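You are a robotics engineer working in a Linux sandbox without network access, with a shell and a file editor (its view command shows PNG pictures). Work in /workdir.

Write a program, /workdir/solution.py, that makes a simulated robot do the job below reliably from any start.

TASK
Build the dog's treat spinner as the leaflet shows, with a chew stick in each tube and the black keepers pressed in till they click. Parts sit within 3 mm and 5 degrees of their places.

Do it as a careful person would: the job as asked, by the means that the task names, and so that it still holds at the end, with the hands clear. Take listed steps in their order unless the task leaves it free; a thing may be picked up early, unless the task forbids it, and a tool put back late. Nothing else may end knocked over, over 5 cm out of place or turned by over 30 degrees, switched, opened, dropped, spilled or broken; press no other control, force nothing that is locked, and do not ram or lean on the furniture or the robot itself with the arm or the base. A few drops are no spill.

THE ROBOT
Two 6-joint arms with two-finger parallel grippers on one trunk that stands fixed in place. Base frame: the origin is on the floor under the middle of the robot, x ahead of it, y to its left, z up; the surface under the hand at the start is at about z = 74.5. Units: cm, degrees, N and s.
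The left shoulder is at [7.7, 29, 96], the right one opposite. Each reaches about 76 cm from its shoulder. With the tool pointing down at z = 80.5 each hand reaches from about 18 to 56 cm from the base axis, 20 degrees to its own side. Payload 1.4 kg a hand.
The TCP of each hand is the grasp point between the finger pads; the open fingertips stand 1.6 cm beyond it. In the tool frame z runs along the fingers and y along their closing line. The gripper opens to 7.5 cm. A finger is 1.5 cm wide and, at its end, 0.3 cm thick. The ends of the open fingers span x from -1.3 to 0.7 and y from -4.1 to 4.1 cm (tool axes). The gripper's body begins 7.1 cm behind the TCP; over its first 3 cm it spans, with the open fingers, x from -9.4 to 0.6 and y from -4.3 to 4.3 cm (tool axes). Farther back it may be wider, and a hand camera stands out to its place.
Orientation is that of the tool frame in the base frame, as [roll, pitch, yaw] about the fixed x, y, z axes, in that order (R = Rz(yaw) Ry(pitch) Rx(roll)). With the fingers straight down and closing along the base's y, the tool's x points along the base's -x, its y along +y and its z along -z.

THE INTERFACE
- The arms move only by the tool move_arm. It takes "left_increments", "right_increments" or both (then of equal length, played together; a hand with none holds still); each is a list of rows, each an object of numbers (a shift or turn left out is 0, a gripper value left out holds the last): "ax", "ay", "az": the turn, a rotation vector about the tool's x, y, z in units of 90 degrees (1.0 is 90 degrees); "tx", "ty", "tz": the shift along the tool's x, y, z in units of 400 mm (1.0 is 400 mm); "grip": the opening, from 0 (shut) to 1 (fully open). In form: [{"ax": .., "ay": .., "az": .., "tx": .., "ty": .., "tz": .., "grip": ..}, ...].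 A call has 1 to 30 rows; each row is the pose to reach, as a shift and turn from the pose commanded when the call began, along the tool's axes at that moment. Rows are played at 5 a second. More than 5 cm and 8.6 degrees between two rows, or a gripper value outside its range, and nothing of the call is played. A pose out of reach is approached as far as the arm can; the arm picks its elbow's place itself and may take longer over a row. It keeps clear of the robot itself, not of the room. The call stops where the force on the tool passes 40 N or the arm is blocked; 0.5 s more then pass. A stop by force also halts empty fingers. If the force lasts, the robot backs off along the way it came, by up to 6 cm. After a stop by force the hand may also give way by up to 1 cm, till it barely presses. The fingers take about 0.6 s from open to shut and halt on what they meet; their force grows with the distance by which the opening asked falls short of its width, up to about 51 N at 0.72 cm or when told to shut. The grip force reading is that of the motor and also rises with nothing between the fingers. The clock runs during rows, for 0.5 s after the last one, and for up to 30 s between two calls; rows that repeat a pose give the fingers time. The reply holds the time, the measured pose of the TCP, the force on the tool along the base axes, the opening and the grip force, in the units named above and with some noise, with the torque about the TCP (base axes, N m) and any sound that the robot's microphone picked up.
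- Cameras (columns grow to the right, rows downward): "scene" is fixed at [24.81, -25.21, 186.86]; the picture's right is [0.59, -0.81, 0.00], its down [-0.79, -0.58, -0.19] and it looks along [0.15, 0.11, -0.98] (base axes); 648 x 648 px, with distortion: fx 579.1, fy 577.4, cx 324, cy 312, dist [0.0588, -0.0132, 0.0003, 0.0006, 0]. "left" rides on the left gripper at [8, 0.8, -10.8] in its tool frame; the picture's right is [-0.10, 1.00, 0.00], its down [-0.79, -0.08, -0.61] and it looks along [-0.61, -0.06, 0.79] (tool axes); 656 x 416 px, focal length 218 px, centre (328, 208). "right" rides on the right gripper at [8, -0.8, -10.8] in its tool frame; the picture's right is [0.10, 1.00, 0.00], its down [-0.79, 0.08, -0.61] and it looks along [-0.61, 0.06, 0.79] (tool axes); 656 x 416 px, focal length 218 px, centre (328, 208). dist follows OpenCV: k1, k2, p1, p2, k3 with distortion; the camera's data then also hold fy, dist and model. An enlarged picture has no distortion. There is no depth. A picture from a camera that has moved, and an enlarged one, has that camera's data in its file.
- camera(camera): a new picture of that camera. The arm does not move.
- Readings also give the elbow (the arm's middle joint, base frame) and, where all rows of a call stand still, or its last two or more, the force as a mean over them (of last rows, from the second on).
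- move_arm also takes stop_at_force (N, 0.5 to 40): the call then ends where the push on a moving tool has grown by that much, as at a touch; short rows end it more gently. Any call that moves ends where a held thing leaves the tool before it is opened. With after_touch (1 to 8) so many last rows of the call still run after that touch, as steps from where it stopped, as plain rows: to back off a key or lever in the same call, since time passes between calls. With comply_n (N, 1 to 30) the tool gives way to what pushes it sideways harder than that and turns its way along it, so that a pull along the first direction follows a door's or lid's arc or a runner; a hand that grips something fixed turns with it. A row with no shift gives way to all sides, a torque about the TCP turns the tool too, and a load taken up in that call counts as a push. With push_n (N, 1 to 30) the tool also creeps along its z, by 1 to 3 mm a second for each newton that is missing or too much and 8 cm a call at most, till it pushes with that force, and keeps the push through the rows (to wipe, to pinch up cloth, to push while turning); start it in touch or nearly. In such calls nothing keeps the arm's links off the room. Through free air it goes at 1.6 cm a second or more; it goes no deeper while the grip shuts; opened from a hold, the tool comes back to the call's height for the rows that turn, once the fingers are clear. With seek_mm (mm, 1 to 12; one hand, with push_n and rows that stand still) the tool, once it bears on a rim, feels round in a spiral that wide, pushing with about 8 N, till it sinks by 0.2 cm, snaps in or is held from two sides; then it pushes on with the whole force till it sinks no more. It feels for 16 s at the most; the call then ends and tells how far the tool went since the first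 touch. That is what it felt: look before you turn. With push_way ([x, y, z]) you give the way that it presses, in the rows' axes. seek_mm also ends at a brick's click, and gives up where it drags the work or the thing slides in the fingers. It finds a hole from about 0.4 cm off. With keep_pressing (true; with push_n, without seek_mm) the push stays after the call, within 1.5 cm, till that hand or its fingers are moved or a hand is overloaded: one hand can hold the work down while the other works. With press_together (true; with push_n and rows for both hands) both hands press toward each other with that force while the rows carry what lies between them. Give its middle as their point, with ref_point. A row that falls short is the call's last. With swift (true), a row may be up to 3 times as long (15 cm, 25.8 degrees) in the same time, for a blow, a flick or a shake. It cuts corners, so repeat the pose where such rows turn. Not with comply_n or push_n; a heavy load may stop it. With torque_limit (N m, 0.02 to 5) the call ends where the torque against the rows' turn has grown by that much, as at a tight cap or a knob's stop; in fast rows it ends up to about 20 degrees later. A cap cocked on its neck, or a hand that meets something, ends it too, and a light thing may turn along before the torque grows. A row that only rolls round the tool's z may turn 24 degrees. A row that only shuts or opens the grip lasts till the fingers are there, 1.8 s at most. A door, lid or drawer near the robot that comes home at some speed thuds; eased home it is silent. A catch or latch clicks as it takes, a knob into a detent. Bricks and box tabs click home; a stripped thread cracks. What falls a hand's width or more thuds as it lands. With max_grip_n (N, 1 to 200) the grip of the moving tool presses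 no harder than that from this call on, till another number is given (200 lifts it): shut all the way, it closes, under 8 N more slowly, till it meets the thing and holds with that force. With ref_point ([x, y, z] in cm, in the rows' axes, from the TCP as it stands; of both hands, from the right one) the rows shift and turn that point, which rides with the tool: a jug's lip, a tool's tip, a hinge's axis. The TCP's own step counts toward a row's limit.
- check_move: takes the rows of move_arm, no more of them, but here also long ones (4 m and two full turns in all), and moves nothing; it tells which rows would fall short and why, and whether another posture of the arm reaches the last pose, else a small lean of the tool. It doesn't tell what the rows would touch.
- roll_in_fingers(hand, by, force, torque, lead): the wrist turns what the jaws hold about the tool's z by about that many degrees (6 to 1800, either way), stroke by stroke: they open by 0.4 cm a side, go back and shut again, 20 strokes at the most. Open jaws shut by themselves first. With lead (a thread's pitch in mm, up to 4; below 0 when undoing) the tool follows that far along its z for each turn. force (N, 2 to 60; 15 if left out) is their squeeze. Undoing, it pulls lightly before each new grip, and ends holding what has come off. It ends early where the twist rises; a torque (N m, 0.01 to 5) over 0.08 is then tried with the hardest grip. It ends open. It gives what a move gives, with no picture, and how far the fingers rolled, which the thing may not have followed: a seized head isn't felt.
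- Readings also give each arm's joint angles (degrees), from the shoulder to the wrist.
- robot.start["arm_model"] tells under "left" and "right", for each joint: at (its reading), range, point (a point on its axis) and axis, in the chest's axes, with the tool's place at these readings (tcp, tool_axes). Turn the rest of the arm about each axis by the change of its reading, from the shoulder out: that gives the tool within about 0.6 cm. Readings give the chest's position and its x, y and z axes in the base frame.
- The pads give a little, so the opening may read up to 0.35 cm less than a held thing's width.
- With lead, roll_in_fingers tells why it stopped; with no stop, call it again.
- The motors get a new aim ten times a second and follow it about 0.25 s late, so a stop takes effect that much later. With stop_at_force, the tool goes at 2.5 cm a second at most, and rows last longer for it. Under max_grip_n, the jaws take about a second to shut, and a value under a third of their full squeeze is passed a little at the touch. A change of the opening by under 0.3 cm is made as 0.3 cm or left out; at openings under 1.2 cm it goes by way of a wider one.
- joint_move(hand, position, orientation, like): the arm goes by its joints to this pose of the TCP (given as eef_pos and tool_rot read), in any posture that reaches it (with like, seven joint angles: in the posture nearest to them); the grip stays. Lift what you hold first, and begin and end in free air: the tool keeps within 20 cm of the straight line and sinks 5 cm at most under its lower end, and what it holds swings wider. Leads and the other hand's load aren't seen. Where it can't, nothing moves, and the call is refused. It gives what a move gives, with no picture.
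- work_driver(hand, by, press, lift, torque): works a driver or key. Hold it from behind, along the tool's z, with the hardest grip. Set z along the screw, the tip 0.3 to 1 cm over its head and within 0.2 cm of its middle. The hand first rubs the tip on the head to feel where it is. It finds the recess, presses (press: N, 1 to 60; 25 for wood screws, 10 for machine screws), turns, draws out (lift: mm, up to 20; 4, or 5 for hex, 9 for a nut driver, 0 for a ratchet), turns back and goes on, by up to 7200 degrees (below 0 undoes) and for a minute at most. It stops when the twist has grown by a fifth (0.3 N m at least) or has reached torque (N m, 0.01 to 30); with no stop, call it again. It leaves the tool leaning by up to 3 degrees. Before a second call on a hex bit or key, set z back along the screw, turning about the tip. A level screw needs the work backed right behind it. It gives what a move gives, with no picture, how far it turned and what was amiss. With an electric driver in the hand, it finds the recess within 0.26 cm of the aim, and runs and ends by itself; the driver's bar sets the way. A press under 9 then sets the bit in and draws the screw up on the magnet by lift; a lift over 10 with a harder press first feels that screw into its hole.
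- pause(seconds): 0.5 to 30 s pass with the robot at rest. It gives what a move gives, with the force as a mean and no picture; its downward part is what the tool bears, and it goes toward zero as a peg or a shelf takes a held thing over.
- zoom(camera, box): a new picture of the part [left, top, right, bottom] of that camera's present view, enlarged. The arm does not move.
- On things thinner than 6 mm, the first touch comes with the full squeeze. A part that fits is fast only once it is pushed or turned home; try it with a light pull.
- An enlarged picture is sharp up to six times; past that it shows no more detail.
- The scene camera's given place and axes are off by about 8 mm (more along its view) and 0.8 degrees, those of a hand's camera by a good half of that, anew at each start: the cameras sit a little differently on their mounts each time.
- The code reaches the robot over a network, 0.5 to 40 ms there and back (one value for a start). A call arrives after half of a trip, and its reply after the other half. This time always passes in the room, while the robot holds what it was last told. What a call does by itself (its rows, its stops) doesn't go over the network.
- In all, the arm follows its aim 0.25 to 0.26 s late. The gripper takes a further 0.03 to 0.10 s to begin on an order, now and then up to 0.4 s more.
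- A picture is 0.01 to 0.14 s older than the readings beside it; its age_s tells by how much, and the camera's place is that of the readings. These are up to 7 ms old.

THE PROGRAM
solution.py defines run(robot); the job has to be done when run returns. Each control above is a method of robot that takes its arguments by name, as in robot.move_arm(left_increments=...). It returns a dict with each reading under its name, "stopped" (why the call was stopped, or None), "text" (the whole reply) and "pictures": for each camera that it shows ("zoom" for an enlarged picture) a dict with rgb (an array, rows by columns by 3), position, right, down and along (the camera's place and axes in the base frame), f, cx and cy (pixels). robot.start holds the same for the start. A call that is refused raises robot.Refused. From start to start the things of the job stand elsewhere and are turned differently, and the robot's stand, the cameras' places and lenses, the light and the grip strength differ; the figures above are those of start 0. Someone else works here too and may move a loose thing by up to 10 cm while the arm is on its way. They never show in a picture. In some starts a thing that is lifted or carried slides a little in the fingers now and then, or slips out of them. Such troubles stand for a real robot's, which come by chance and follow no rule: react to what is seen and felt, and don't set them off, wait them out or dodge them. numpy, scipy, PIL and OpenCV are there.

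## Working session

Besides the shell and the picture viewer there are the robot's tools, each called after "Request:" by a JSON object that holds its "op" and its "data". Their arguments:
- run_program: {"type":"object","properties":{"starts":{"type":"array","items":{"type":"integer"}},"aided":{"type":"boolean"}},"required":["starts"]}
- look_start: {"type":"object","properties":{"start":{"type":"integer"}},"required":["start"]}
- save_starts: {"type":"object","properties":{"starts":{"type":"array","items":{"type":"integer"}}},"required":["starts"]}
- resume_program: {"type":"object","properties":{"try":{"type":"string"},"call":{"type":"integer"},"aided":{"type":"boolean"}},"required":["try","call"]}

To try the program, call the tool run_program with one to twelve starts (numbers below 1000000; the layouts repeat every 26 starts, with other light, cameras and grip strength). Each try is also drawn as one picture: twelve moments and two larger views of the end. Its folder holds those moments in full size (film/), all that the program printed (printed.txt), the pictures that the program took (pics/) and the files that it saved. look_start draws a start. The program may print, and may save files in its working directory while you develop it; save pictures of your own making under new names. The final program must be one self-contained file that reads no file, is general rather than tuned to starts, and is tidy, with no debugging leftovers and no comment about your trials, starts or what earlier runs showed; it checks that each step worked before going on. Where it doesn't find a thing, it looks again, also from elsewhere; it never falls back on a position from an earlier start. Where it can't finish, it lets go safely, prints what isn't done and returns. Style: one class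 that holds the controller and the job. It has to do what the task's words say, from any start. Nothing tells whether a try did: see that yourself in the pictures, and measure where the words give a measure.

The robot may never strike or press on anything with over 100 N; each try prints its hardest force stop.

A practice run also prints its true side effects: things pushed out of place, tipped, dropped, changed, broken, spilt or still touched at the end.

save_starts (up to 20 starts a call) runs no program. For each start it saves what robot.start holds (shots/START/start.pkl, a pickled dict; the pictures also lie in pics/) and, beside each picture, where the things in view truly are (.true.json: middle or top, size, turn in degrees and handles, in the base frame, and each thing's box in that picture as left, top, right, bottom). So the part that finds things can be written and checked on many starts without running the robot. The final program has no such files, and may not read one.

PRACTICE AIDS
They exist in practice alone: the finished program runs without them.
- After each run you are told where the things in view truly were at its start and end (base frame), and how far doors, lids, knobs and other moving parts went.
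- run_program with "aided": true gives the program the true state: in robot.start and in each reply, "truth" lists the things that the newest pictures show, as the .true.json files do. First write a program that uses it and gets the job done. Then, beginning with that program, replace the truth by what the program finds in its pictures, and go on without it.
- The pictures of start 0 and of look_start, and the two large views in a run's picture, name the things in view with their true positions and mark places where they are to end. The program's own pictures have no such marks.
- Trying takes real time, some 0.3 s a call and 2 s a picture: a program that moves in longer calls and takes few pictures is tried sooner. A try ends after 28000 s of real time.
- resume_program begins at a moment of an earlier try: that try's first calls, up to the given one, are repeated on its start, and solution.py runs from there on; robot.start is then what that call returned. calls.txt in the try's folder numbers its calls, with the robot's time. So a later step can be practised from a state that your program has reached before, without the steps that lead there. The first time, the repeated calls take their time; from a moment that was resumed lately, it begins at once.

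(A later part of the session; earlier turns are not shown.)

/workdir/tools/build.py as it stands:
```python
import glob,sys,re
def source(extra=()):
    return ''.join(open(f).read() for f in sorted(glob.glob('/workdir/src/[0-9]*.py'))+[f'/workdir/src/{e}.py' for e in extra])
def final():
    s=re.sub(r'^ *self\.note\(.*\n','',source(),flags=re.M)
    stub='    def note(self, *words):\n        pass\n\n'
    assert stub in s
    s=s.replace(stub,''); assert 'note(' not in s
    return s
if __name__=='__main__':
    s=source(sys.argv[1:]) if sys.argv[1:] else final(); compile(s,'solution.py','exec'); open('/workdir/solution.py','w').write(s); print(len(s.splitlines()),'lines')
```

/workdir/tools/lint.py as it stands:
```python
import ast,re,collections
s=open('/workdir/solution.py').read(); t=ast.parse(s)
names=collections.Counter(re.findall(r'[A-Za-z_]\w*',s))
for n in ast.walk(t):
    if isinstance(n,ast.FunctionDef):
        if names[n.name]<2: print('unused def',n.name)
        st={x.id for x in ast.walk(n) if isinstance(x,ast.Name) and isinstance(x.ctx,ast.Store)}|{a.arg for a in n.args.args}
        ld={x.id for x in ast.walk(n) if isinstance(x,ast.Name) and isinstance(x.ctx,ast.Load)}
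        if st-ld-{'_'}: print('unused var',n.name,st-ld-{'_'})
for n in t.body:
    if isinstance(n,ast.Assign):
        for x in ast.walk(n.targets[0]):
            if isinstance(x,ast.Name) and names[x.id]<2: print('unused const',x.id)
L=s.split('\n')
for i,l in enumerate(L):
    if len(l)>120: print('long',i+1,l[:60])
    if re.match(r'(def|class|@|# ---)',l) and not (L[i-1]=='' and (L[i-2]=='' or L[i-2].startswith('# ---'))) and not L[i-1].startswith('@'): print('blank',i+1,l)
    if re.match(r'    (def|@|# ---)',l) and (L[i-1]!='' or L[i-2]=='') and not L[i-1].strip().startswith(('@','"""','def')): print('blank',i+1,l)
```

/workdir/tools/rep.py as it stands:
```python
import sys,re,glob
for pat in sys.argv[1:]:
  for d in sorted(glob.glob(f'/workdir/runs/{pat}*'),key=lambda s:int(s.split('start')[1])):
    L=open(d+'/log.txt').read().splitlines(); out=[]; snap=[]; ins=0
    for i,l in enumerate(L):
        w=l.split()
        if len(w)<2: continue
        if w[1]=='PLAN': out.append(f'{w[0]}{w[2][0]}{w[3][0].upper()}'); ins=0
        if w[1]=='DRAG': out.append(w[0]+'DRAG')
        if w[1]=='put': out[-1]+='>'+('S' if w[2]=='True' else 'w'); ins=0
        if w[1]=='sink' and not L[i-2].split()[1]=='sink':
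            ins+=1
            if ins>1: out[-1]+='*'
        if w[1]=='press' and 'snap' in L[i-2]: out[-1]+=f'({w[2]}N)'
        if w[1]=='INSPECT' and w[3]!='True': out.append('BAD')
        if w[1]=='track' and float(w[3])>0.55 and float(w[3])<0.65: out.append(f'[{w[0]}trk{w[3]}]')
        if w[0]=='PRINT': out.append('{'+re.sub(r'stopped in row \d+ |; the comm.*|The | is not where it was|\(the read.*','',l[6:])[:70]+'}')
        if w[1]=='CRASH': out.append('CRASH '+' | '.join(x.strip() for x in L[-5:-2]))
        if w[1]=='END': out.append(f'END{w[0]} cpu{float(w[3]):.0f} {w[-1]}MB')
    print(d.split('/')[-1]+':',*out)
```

```bash
cd /workdir && ls && python3 tools/build.py dev && wc -l solution.py src/*.py && python3 tools/lint.py; cat tools/sum.sh
```

```text
pics
runs
shots
solution.py
src
src_023
src_027
start0
tmp
tools
2046 lines
  2046 solution.py
    89 src/10_geom.py
   267 src/20_shapes.py
   152 src/25_grasps.py
   223 src/30_vision.py
   140 src/35_spot.py
   250 src/40_robot.py
   157 src/50_see.py
   133 src/60_find.py
   210 src/70_plan.py
   218 src/80_act.py
   157 src/90_job.py
    50 src/dev.py
    30 src/exp2.py
    25 src/spy.py
  4147 total
unused var note {'self'}
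unused var __init__ {'b'}
unused def __getattr__
long 1334                 self.note(kind, colour, T[:3, 3].round(1), r
long 1639             self.note("hold", np.array(view.fit), round(shar
long 1662         self.note('PLAN', part.kind, arm.name, round(plan.co
long 1765             self.note("sink", np.reshape(offsets, (-1, 3))[-
long 1849             self.note("INSPECT", part.kind, part.done, np.ar
blank 2000 def print(*w): builtins.print('PRINT', *w, file=OUT)
blank 2002 def make_tile(picture, view):
blank 2004 class Spy:
long 2005     def __init__(s, robot, b=None): s.r = robot; s.start = r
blank 2005     def __init__(s, robot, b=None): s.r = robot; s.start = robot.start; s.Refused = robot.Refused; s.n = 0; s.truth = None
blank 2016 class Dev(SpinnerBuilder):
blank 2017     def note(self, *w): builtins.print(self.robot.n, *w, file=OUT)
long 2019         r = self.reply; return [l for l in r['text'].splitli
blank 2020     def drive(self, arm, joints, opening=None, in_touch=False, **o):
long 2022         if len(joints): self.note('  drive', arm.name[0], le
blank 2023     def send(self, arm, rows, **o):
blank 2027     def recover(self):
blank 2031     def grip(self, arm, opening, **o):
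long 2032         super().grip(arm, opening, **o); self.note('  grip',
blank 2033     def look(self, arm, *f):
long 2036         pickle.dump(dict(n=self.robot.n, arm=arm.name, q=arm
long 2037                          pics=[{k: x for k, x in t.picture.i
long 2038                          parts=[(p.kind, p.colour, p.T, p.se
blank 2040 def run(robot):
long 2044     try: b.note('TRUTH', [(t['name'][-5:], t['centre'], t.ge
long 2046     import resource; b.note('END cpu', time.process_time(), 
python3 tools/rep.py $1; for r in runs/$1*; do echo -n "$r snaps $(grep -c 'EXTRA.*heard.*\(snap\|click\)' $r/log.txt) thuds $(grep -c 'EXTRA.*thud' $r/log.txt) swing: "; grep swing $r/log.txt | tail -12 | awk '{gsub(/[\[\]]/," "); printf "%.1f ", $8}'; echo; done
```

Request:
{"op": "run_program", "data": {"starts": [127,128,129,130,131]}}

```text
start 127: the program ran to its end; ended at 1097 s after 1017 calls; force stops 0; side effects: none; picture: runs/029_start127/film.png
truly, at the start (base frame, cm): forked post middle [37.5, 20.0, 81.5], turned 94.0 degrees; forked post middle [27.4, 24.4, 75.9], turned 0.0 degrees; forked post middle [46.7, 7.4, 77.9], turned 90.0 degrees; forked post middle [32.9, -13.5, 76.2], turned -88.0 degrees; treat tube middle [52.3, -56.1, 76.4], turned 25.0 degrees; chew stick middle [33.2, -28.5, 80.1], turned -90.0 degrees; treat tube middle [48.2, -32.2, 80.0], turned 98.0 degrees; chew stick middle [33.2, -35.5, 80.1], turned -90.0 degrees; treat tube middle [44.2, -40.2, 80.0], turned -66.0 degrees; chew stick middle [33.2, -42.5, 80.1], turned -90.0 degrees; axle keeper middle [48.6, 20.4, 76.2], turned 164.0 degrees; axle keeper middle [31.0, 8.1, 76.2], turned 133.0 degrees; axle keeper middle [27.9, 14.8, 76.0], turned -180.0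 degrees; axle keeper middle [27.3, -1.9, 75.9], turned -180.0 degrees; spinner work board middle [45.7, -7.5, 75.9], turned -90.0 degrees; spinner base middle [45.7, -7.5, 76.4], turned -90.0 degrees
truly, at the end (base frame, cm): forked post middle [45.7, -10.6, 82.1], turned 90.0 degrees; forked post middle [45.7, -4.4, 82.1], turned -90.0 degrees; forked post middle [45.7, -16.8, 82.1], turned -90.0 degrees; forked post middle [45.7, 1.8, 82.1], turned -90.0 degrees; treat tube middle [45.7, -1.4, 84.6], turned 90.0 degrees; chew stick middle [45.8, -13.6, 86.1], turned -90.0 degrees; treat tube middle [45.7, -7.6, 84.6], turned -90.0 degrees; chew stick middle [45.8, -7.6, 86.1], turned 47.0 degrees; treat tube middle [45.7, -13.8, 84.6], turned 90.0 degrees; chew stick middle [45.8, -1.2, 86.1], turned -16.0 degrees; axle keeper middle [45.7, 1.8, 88.5], turned 90.0 degrees; axle keeper middle [45.7, -10.6, 88.5], turned 90.0 degrees; axle keeper middle [45.7, -4.4, 88.5], turned 90.0 degrees; axle keeper middle [45.7, -16.8, 88.5], turned -90.0 degrees; tea towel middle [20.0, 70.2, 88.2], its own corners [[3.3, 81.5, 88.0], [3.5, 81.1, 88.2], [4.2, 81.2, 88.3], [4.6, 81.2, 88.6]], 27% lying open; ironing board middle [10.0, 70.0, 43.9], turned 0.0 degrees

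start 128: the program ran to its end; ended at 1385 s after 1153 calls; force stops 0; side effects: none; picture: runs/029_start128/film.png
truly, at the start (base frame, cm): forked post middle [45.6, 34.8, 77.7], turned -93.0 degrees; forked post middle [66.1, 42.7, 76.2], turned -52.0 degrees; forked post middle [64.8, 32.0, 76.2], turned -41.0 degrees; forked post middle [49.3, 8.2, 81.5], turned -21.0 degrees; treat tube middle [56.0, -28.8, 80.0], turned 111.0 degrees; chew stick middle [48.2, -18.5, 80.1], turned -90.0 degrees; treat tube middle [47.6, -10.5, 80.0], turned -14.0 degrees; chew stick middle [48.2, -25.5, 80.1], turned -90.0 degrees; treat tube middle [64.9, -33.0, 80.0], turned 97.0 degrees; chew stick middle [48.2, -32.5, 80.1], turned -90.0 degrees; axle keeper middle [47.3, 45.7, 75.7], turned 61.0 degrees; axle keeper middle [57.8, 44.8, 75.9], turned 90.0 degrees; axle keeper middle [44.4, 31.5, 76.2], turned 50.0 degrees; axle keeper middle [41.2, 38.4, 75.4], turned -171.0 degrees; tea towel middle [35.0, 80.2, 88.2], its own corners [[18.3, 91.5, 88.0], [18.5, 91.1, 88.2], [19.2, 91.2, 88.3], [19.6, 91.2, 88.6]], 27% lying open; ironing board middle [25.0, 80.0, 43.9], turned 0.0 degrees
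truly, at the end (base frame, cm): forked post middle [60.7, -0.6, 82.1], turned 90.0 degrees; forked post middle [60.7, 5.6, 82.1], turned -90.0 degrees; forked post middle [60.7, 11.8, 82.1], turned 90.0 degrees; forked post middle [60.7, -6.8, 82.1], turned -90.0 degrees; treat tube middle [60.8, 8.6, 84.6], turned 90.0 degrees; chew stick middle [60.8, 8.6, 86.1], turned -90.0 degrees; treat tube middle [60.7, 2.5, 84.6], turned 90.0 degrees; chew stick middle [60.8, 2.4, 86.1], turned -90.0 degrees; treat tube middle [60.7, -3.7, 84.6], turned -91.0 degrees; chew stick middle [60.7, -3.8, 86.1], turned -90.0 degrees; axle keeper middle [60.7, 5.6, 88.5], turned 90.0 degrees; axle keeper middle [60.7, -0.6, 88.5], turned -90.0 degrees; axle keeper middle [60.7, 11.8, 88.5], turned 90.0 degrees; axle keeper middle [60.7, -6.8, 88.5], turned -90.0 degrees; tea towel middle [35.0, 80.2, 88.2], its own corners [[18.3, 91.5, 88.0], [18.5, 91.1, 88.2], [19.2, 91.2, 88.3], [19.6, 91.2, 88.6]], 27% lying open; ironing board middle [25.0, 80.0, 43.9], turned 0.0 degrees

start 129: the program ran to its end; ended at 912 s after 795 calls; force stops 0; side effects: none; picture: runs/029_start129/film.png
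truly, at the start (base frame, cm): forked post middle [39.0, 47.0, 75.4], turned -49.0 degrees; forked post middle [35.3, 22.8, 77.0], turned 180.0 degrees; forked post middle [56.5, 15.5, 81.5], turned 129.0 degrees; forked post middle [38.9, 14.1, 81.5], turned -72.0 degrees; treat tube middle [53.9, -30.7, 80.0], turned 2.0 degrees; chew stick middle [38.2, -23.5, 80.1], turned -90.0 degrees; treat tube middle [45.2, -28.3, 80.0], turned -99.0 degrees; chew stick middle [38.2, -30.5, 80.1], turned -90.0 degrees; treat tube middle [61.5, -50.2, 76.4], turned -150.0 degrees; chew stick middle [38.2, -37.5, 80.1], turned -90.0 degrees; axle keeper middle [56.7, 20.4, 76.2], turned 102.0 degrees; axle keeper middle [52.5, 25.7, 76.2], turned -11.0 degrees; axle keeper middle [34.2, -3.3, 76.2], turned 140.0 degrees; axle keeper middle [38.4, 1.9, 76.2], turned -106.0 degrees; tea towel middle [25.0, 75.2, 88.2], its own corners [[8.3, 86.5, 88.0], [8.5, 86.1, 88.2], [9.2, 86.2, 88.3], [9.6, 86.2, 88.6]], 27% lying open; ironing board middle [15.0, 75.0, 43.9], turned 0.0 degrees
truly, at the end (base frame, cm): forked post middle [50.7, 6.8, 82.1], turned 90.0 degrees; forked post middle [50.7, 0.6, 82.1], turned 90.0 degrees; forked post middle [50.7, -5.6, 82.1], turned 90.0 degrees; forked post middle [50.7, -11.8, 82.1], turned -90.0 degrees; treat tube middle [50.7, 3.7, 84.6], turned 90.0 degrees; chew stick middle [50.8, -2.5, 86.1], turned -133.0 degrees; treat tube middle [50.6, -2.5, 84.6], turned -90.0 degrees; chew stick middle [50.9, -8.7, 86.1], turned 29.0 degrees; treat tube middle [50.7, -8.7, 84.6], turned -90.0 degrees; chew stick middle [50.9, 3.8, 86.1], turned -90.0 degrees; axle keeper middle [50.7, 6.8, 88.5], turned 90.0 degrees; axle keeper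 middle [50.7, -5.6, 88.5], turned 90.0 degrees; axle keeper middle [50.7, -11.8, 88.5], turned -90.0 degrees; axle keeper middle [50.7, 0.6, 88.5], turned 90.0 degrees; tea towel middle [25.0, 75.2, 88.2], its own corners [[8.3, 86.5, 88.0], [8.5, 86.1, 88.2], [9.2, 86.2, 88.3], [9.6, 86.2, 88.6]], 27% lying open; ironing board middle [15.0, 75.0, 43.9], turned 0.0 degrees

start 130: the program ran to its end; ended at 815 s after 738 calls; force stops 0; side effects: none; picture: runs/029_start130/film.png
truly, at the start (base frame, cm): forked post middle [54.1, 8.8, 81.5], turned 98.0 degrees; forked post middle [34.3, 20.0, 76.7], turned 0.0 degrees; forked post middle [51.4, 21.4, 76.2], turned 82.0 degrees; forked post middle [53.7, 32.4, 76.2], turned -122.0 degrees; treat tube middle [44.7, -54.8, 76.4], turned -13.0 degrees; chew stick middle [38.2, -28.5, 80.1], turned -90.0 degrees; treat tube middle [53.7, -30.2, 80.0], turned -141.0 degrees; chew stick middle [38.2, -35.5, 80.1], turned -90.0 degrees; treat tube middle [52.7, -38.9, 80.0], turned 133.0 degrees; chew stick middle [38.2, -42.5, 80.1], turned -90.0 degrees; axle keeper middle [32.9, 34.9, 75.7], turned 100.0 degrees; axle keeper middle [35.6, 5.3, 76.2], turned 93.0 degrees; axle keeper middle [57.5, 12.2, 76.2], turned -69.0 degrees; axle keeper middle [38.2, 13.2, 76.6], turned -90.0 degrees; spinner base middle [50.7, -7.5, 76.4], turned -90.0 degrees; spinner work board middle [50.7, -7.5, 75.9], turned -90.0 degrees
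truly, at the end (base frame, cm): forked post middle [50.7, -10.6, 82.1], turned 89.0 degrees; forked post middle [50.7, -4.4, 82.1], turned -90.0 degrees; forked post middle [50.7, 1.8, 82.1], turned -91.0 degrees; forked post middle [50.7, -16.8, 82.1], turned 90.0 degrees; treat tube middle [50.7, -1.3, 84.6], turned 90.0 degrees; chew stick middle [50.8, -1.4, 86.1], turned -46.0 degrees; treat tube middle [50.7, -7.6, 84.6], turned -91.0 degrees; chew stick middle [50.8, -13.7, 86.1], turned 31.0 degrees; treat tube middle [50.6, -13.7, 84.6], turned -90.0 degrees; chew stick middle [50.7, -7.6, 86.1], turned -1.0 degrees; axle keeper middle [50.7, -10.6, 88.5], turned -90.0 degrees; axle keeper middle [50.7, -4.4, 88.5], turned 90.0 degrees; axle keeper middle [50.7, 1.8, 88.5], turned 90.0 degrees; axle keeper middle [50.7, -16.8, 88.5], turned -90.0 degrees; tea towel middle [25.0, 70.2, 88.2], its own corners [[8.3, 81.5, 88.0], [8.5, 81.1, 88.2], [9.2, 81.2, 88.3], [9.6, 81.2, 88.6]], 27% lying open; ironing board middle [15.0, 70.0, 43.9], turned 0.0 degrees

start 131: the program ran to its end; ended at 1047 s after 907 calls; force stops 0; side effects: none; picture: runs/029_start131/film.png
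truly, at the start (base frame, cm): forked post middle [54.8, 40.0, 76.2], turned 49.0 degrees; forked post middle [36.7, 27.4, 77.3], turned -1.0 degrees; forked post middle [35.2, -2.3, 76.2], turned -10.0 degrees; forked post middle [48.6, 19.2, 77.0], turned 92.0 degrees; treat tube middle [50.5, -38.2, 80.0], turned -172.0 degrees; chew stick middle [38.2, -18.5, 80.1], turned -90.0 degrees; treat tube middle [44.1, -22.6, 80.0], turned 97.0 degrees; chew stick middle [38.2, -25.5, 80.1], turned -90.0 degrees; treat tube middle [41.2, -45.3, 76.4], turned 166.0 degrees; chew stick middle [38.2, -32.5, 80.1], turned -90.0 degrees; axle keeper middle [34.1, 36.6, 76.2], turned 178.0 degrees; axle keeper middle [38.4, 18.4, 76.2], turned 40.0 degrees; axle keeper middle [52.3, 34.2, 76.2], turned 105.0 degrees; axle keeper middle [36.6, 45.1, 75.8], turned 90.0 degrees; spinner base middle [50.7, 2.5, 76.4], turned -90.0 degrees; spinner work board middle [50.7, 2.5, 75.9], turned -90.0 degrees
truly, at the end (base frame, cm): forked post middle [50.7, 5.6, 82.1], turned -90.0 degrees; forked post middle [50.7, -0.6, 82.1], turned -90.0 degrees; forked post middle [50.7, -6.8, 82.1], turned 90.0 degrees; forked post middle [50.7, 11.8, 82.1], turned -90.0 degrees; treat tube middle [50.7, 8.7, 84.6], turned 90.0 degrees; chew stick middle [50.9, 8.7, 86.1], turned -59.0 degrees; treat tube middle [50.7, 2.5, 84.6], turned 90.0 degrees; chew stick middle [50.8, -3.7, 86.1], turned -15.0 degrees; treat tube middle [50.7, -3.8, 84.6], turned -90.0 degrees; chew stick middle [50.8, 2.5, 86.1], turned 16.0 degrees; axle keeper middle [50.7, -0.6, 88.5], turned 90.0 degrees; axle keeper middle [50.7, 11.8, 88.5], turned 90.0 degrees; axle keeper middle [50.7, 5.6, 88.5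], turned 90.0 degrees; axle keeper middle [50.7, -6.8, 88.5], turned -90.0 degrees
```

```bash
cd /workdir && bash tools/sum.sh 029; for r in runs/029*; do echo $r; cat $r/printed.txt | tail -5; done
```

```text
029_start127: 42pR>S {Stopped: (right hand): the held thing left the tool} {post.} 64pR>S 94pL>S 127pL>w 156pL>S 187pR>w 208pL>S 242tR>S 277tR>S 311tR>w [332trk0.62] 332tR>w 353tR>S 387kR>S(14N) 423kR>w 444kL>w 471kR>S(14N) 507kR 528kL>w 549kL>w 573kL>S(17N) 610kL>w 632kL>S(14N) 678sR>S 733sR>S 788sR>S 830sR>S [877trk0.61] 885sR>S 938sR>S {spinner is built.} END1016 cpu101 637MB
029_start128: 83pR>S 117pL>w 145pL>S 177pL>w 199pL>w 222pL>S 241pL>S 271pL>w 292pL>w 320pL>S 352tR>w 374tL>S 408tR>S 442tR>w 464tR>S 497kL>w 519kR {keeper.} 535kR>w {Stopped: (right hand): the held thing left the tool} {keeper.} 558kR>S(14N) 597kL>w 619kL>w 643kL>S(17N) 700kL>w 723kL>w 745kL>w 766kL>w 791kL>S(14N) 888kL>w 913kL>S(14N) 977sL>S 1022sR>S 1074sR>S [1120trk0.62] {spinner is built.} END1152 cpu162 849MB
029_start129: 42pR>S 75pL>S 110pL>w 132pL>S 163pL>w 185pL>S 216tR>S* 261tR>S 295tR>w 316tR>w 337tR>S 371kR>S(14N) 409kL>w 437kL>S(17N) 501kL>w 523kL>S(23N) 561kL>w 583kL>S(14N) 621sR>S 666sR>S 714sR>S {spinner is built.} END794 cpu85 639MB
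029_start130: 42pL>w 64pR>S 95pR>S 127pL>w 149pL>S 181pL>w 204pL>S 235tR>w 258tR>S 291tR>S 324tR>S 359kR>S(17N) 395kR>S(14N) 441kL>w 466kR>S(20N) 511kL>S(14N) 548sR>S 603sR>S 653sR>S {spinner is built.} END737 cpu79 650MB
029_start131: 83pR>S 114pL>S 145pL>w 167pL>S 200pL>w 222pL>S 253tR>w 276tL>S 310tR>S 344tR>w 366tR>S 400kL>w 422kR>S(14N) 467kL>w 489kL>w 517kL>S(17N) 553kL {keeper.} 566kL>w 587kL>S(14N) 673kL>S(14N) 715sL>S 762sR>S 816sR>S [874trk0.63] {spinner is built.} END906 cpu114 859MB
runs/029_start127 snaps 4 thuds 0 swing: 0.3 -0.2 -0.1 -0.3 0.3 0.3 0.3 0.3 -0.1 0.3 0.2 -0.1 
runs/029_start128 snaps 4 thuds 0 swing: -0.7 -0.7 -0.7 -0.7 0.2 -0.2 0.2 0.2 -0.7 -0.7 -0.7 -0.7 
runs/029_start129 snaps 4 thuds 0 swing: -0.2 1.2 0.7 -0.4 0.1 0.1 0.0 0.1 0.4 0.8 3.5 1.6 
runs/029_start130 snaps 4 thuds 0 swing: 1.0 0.8 0.8 1.0 -0.7 -0.7 -0.7 -0.7 1.4 1.4 1.4 1.4 
runs/029_start131 snaps 4 thuds 0 swing: 3.1 -0.3 3.2 -0.1 0.1 0.1 0.3 0.2 1.3 -1.1 -0.1 1.5 
runs/029_start127
runs/029_start128
runs/029_start129
runs/029_start130
runs/029_start131
```

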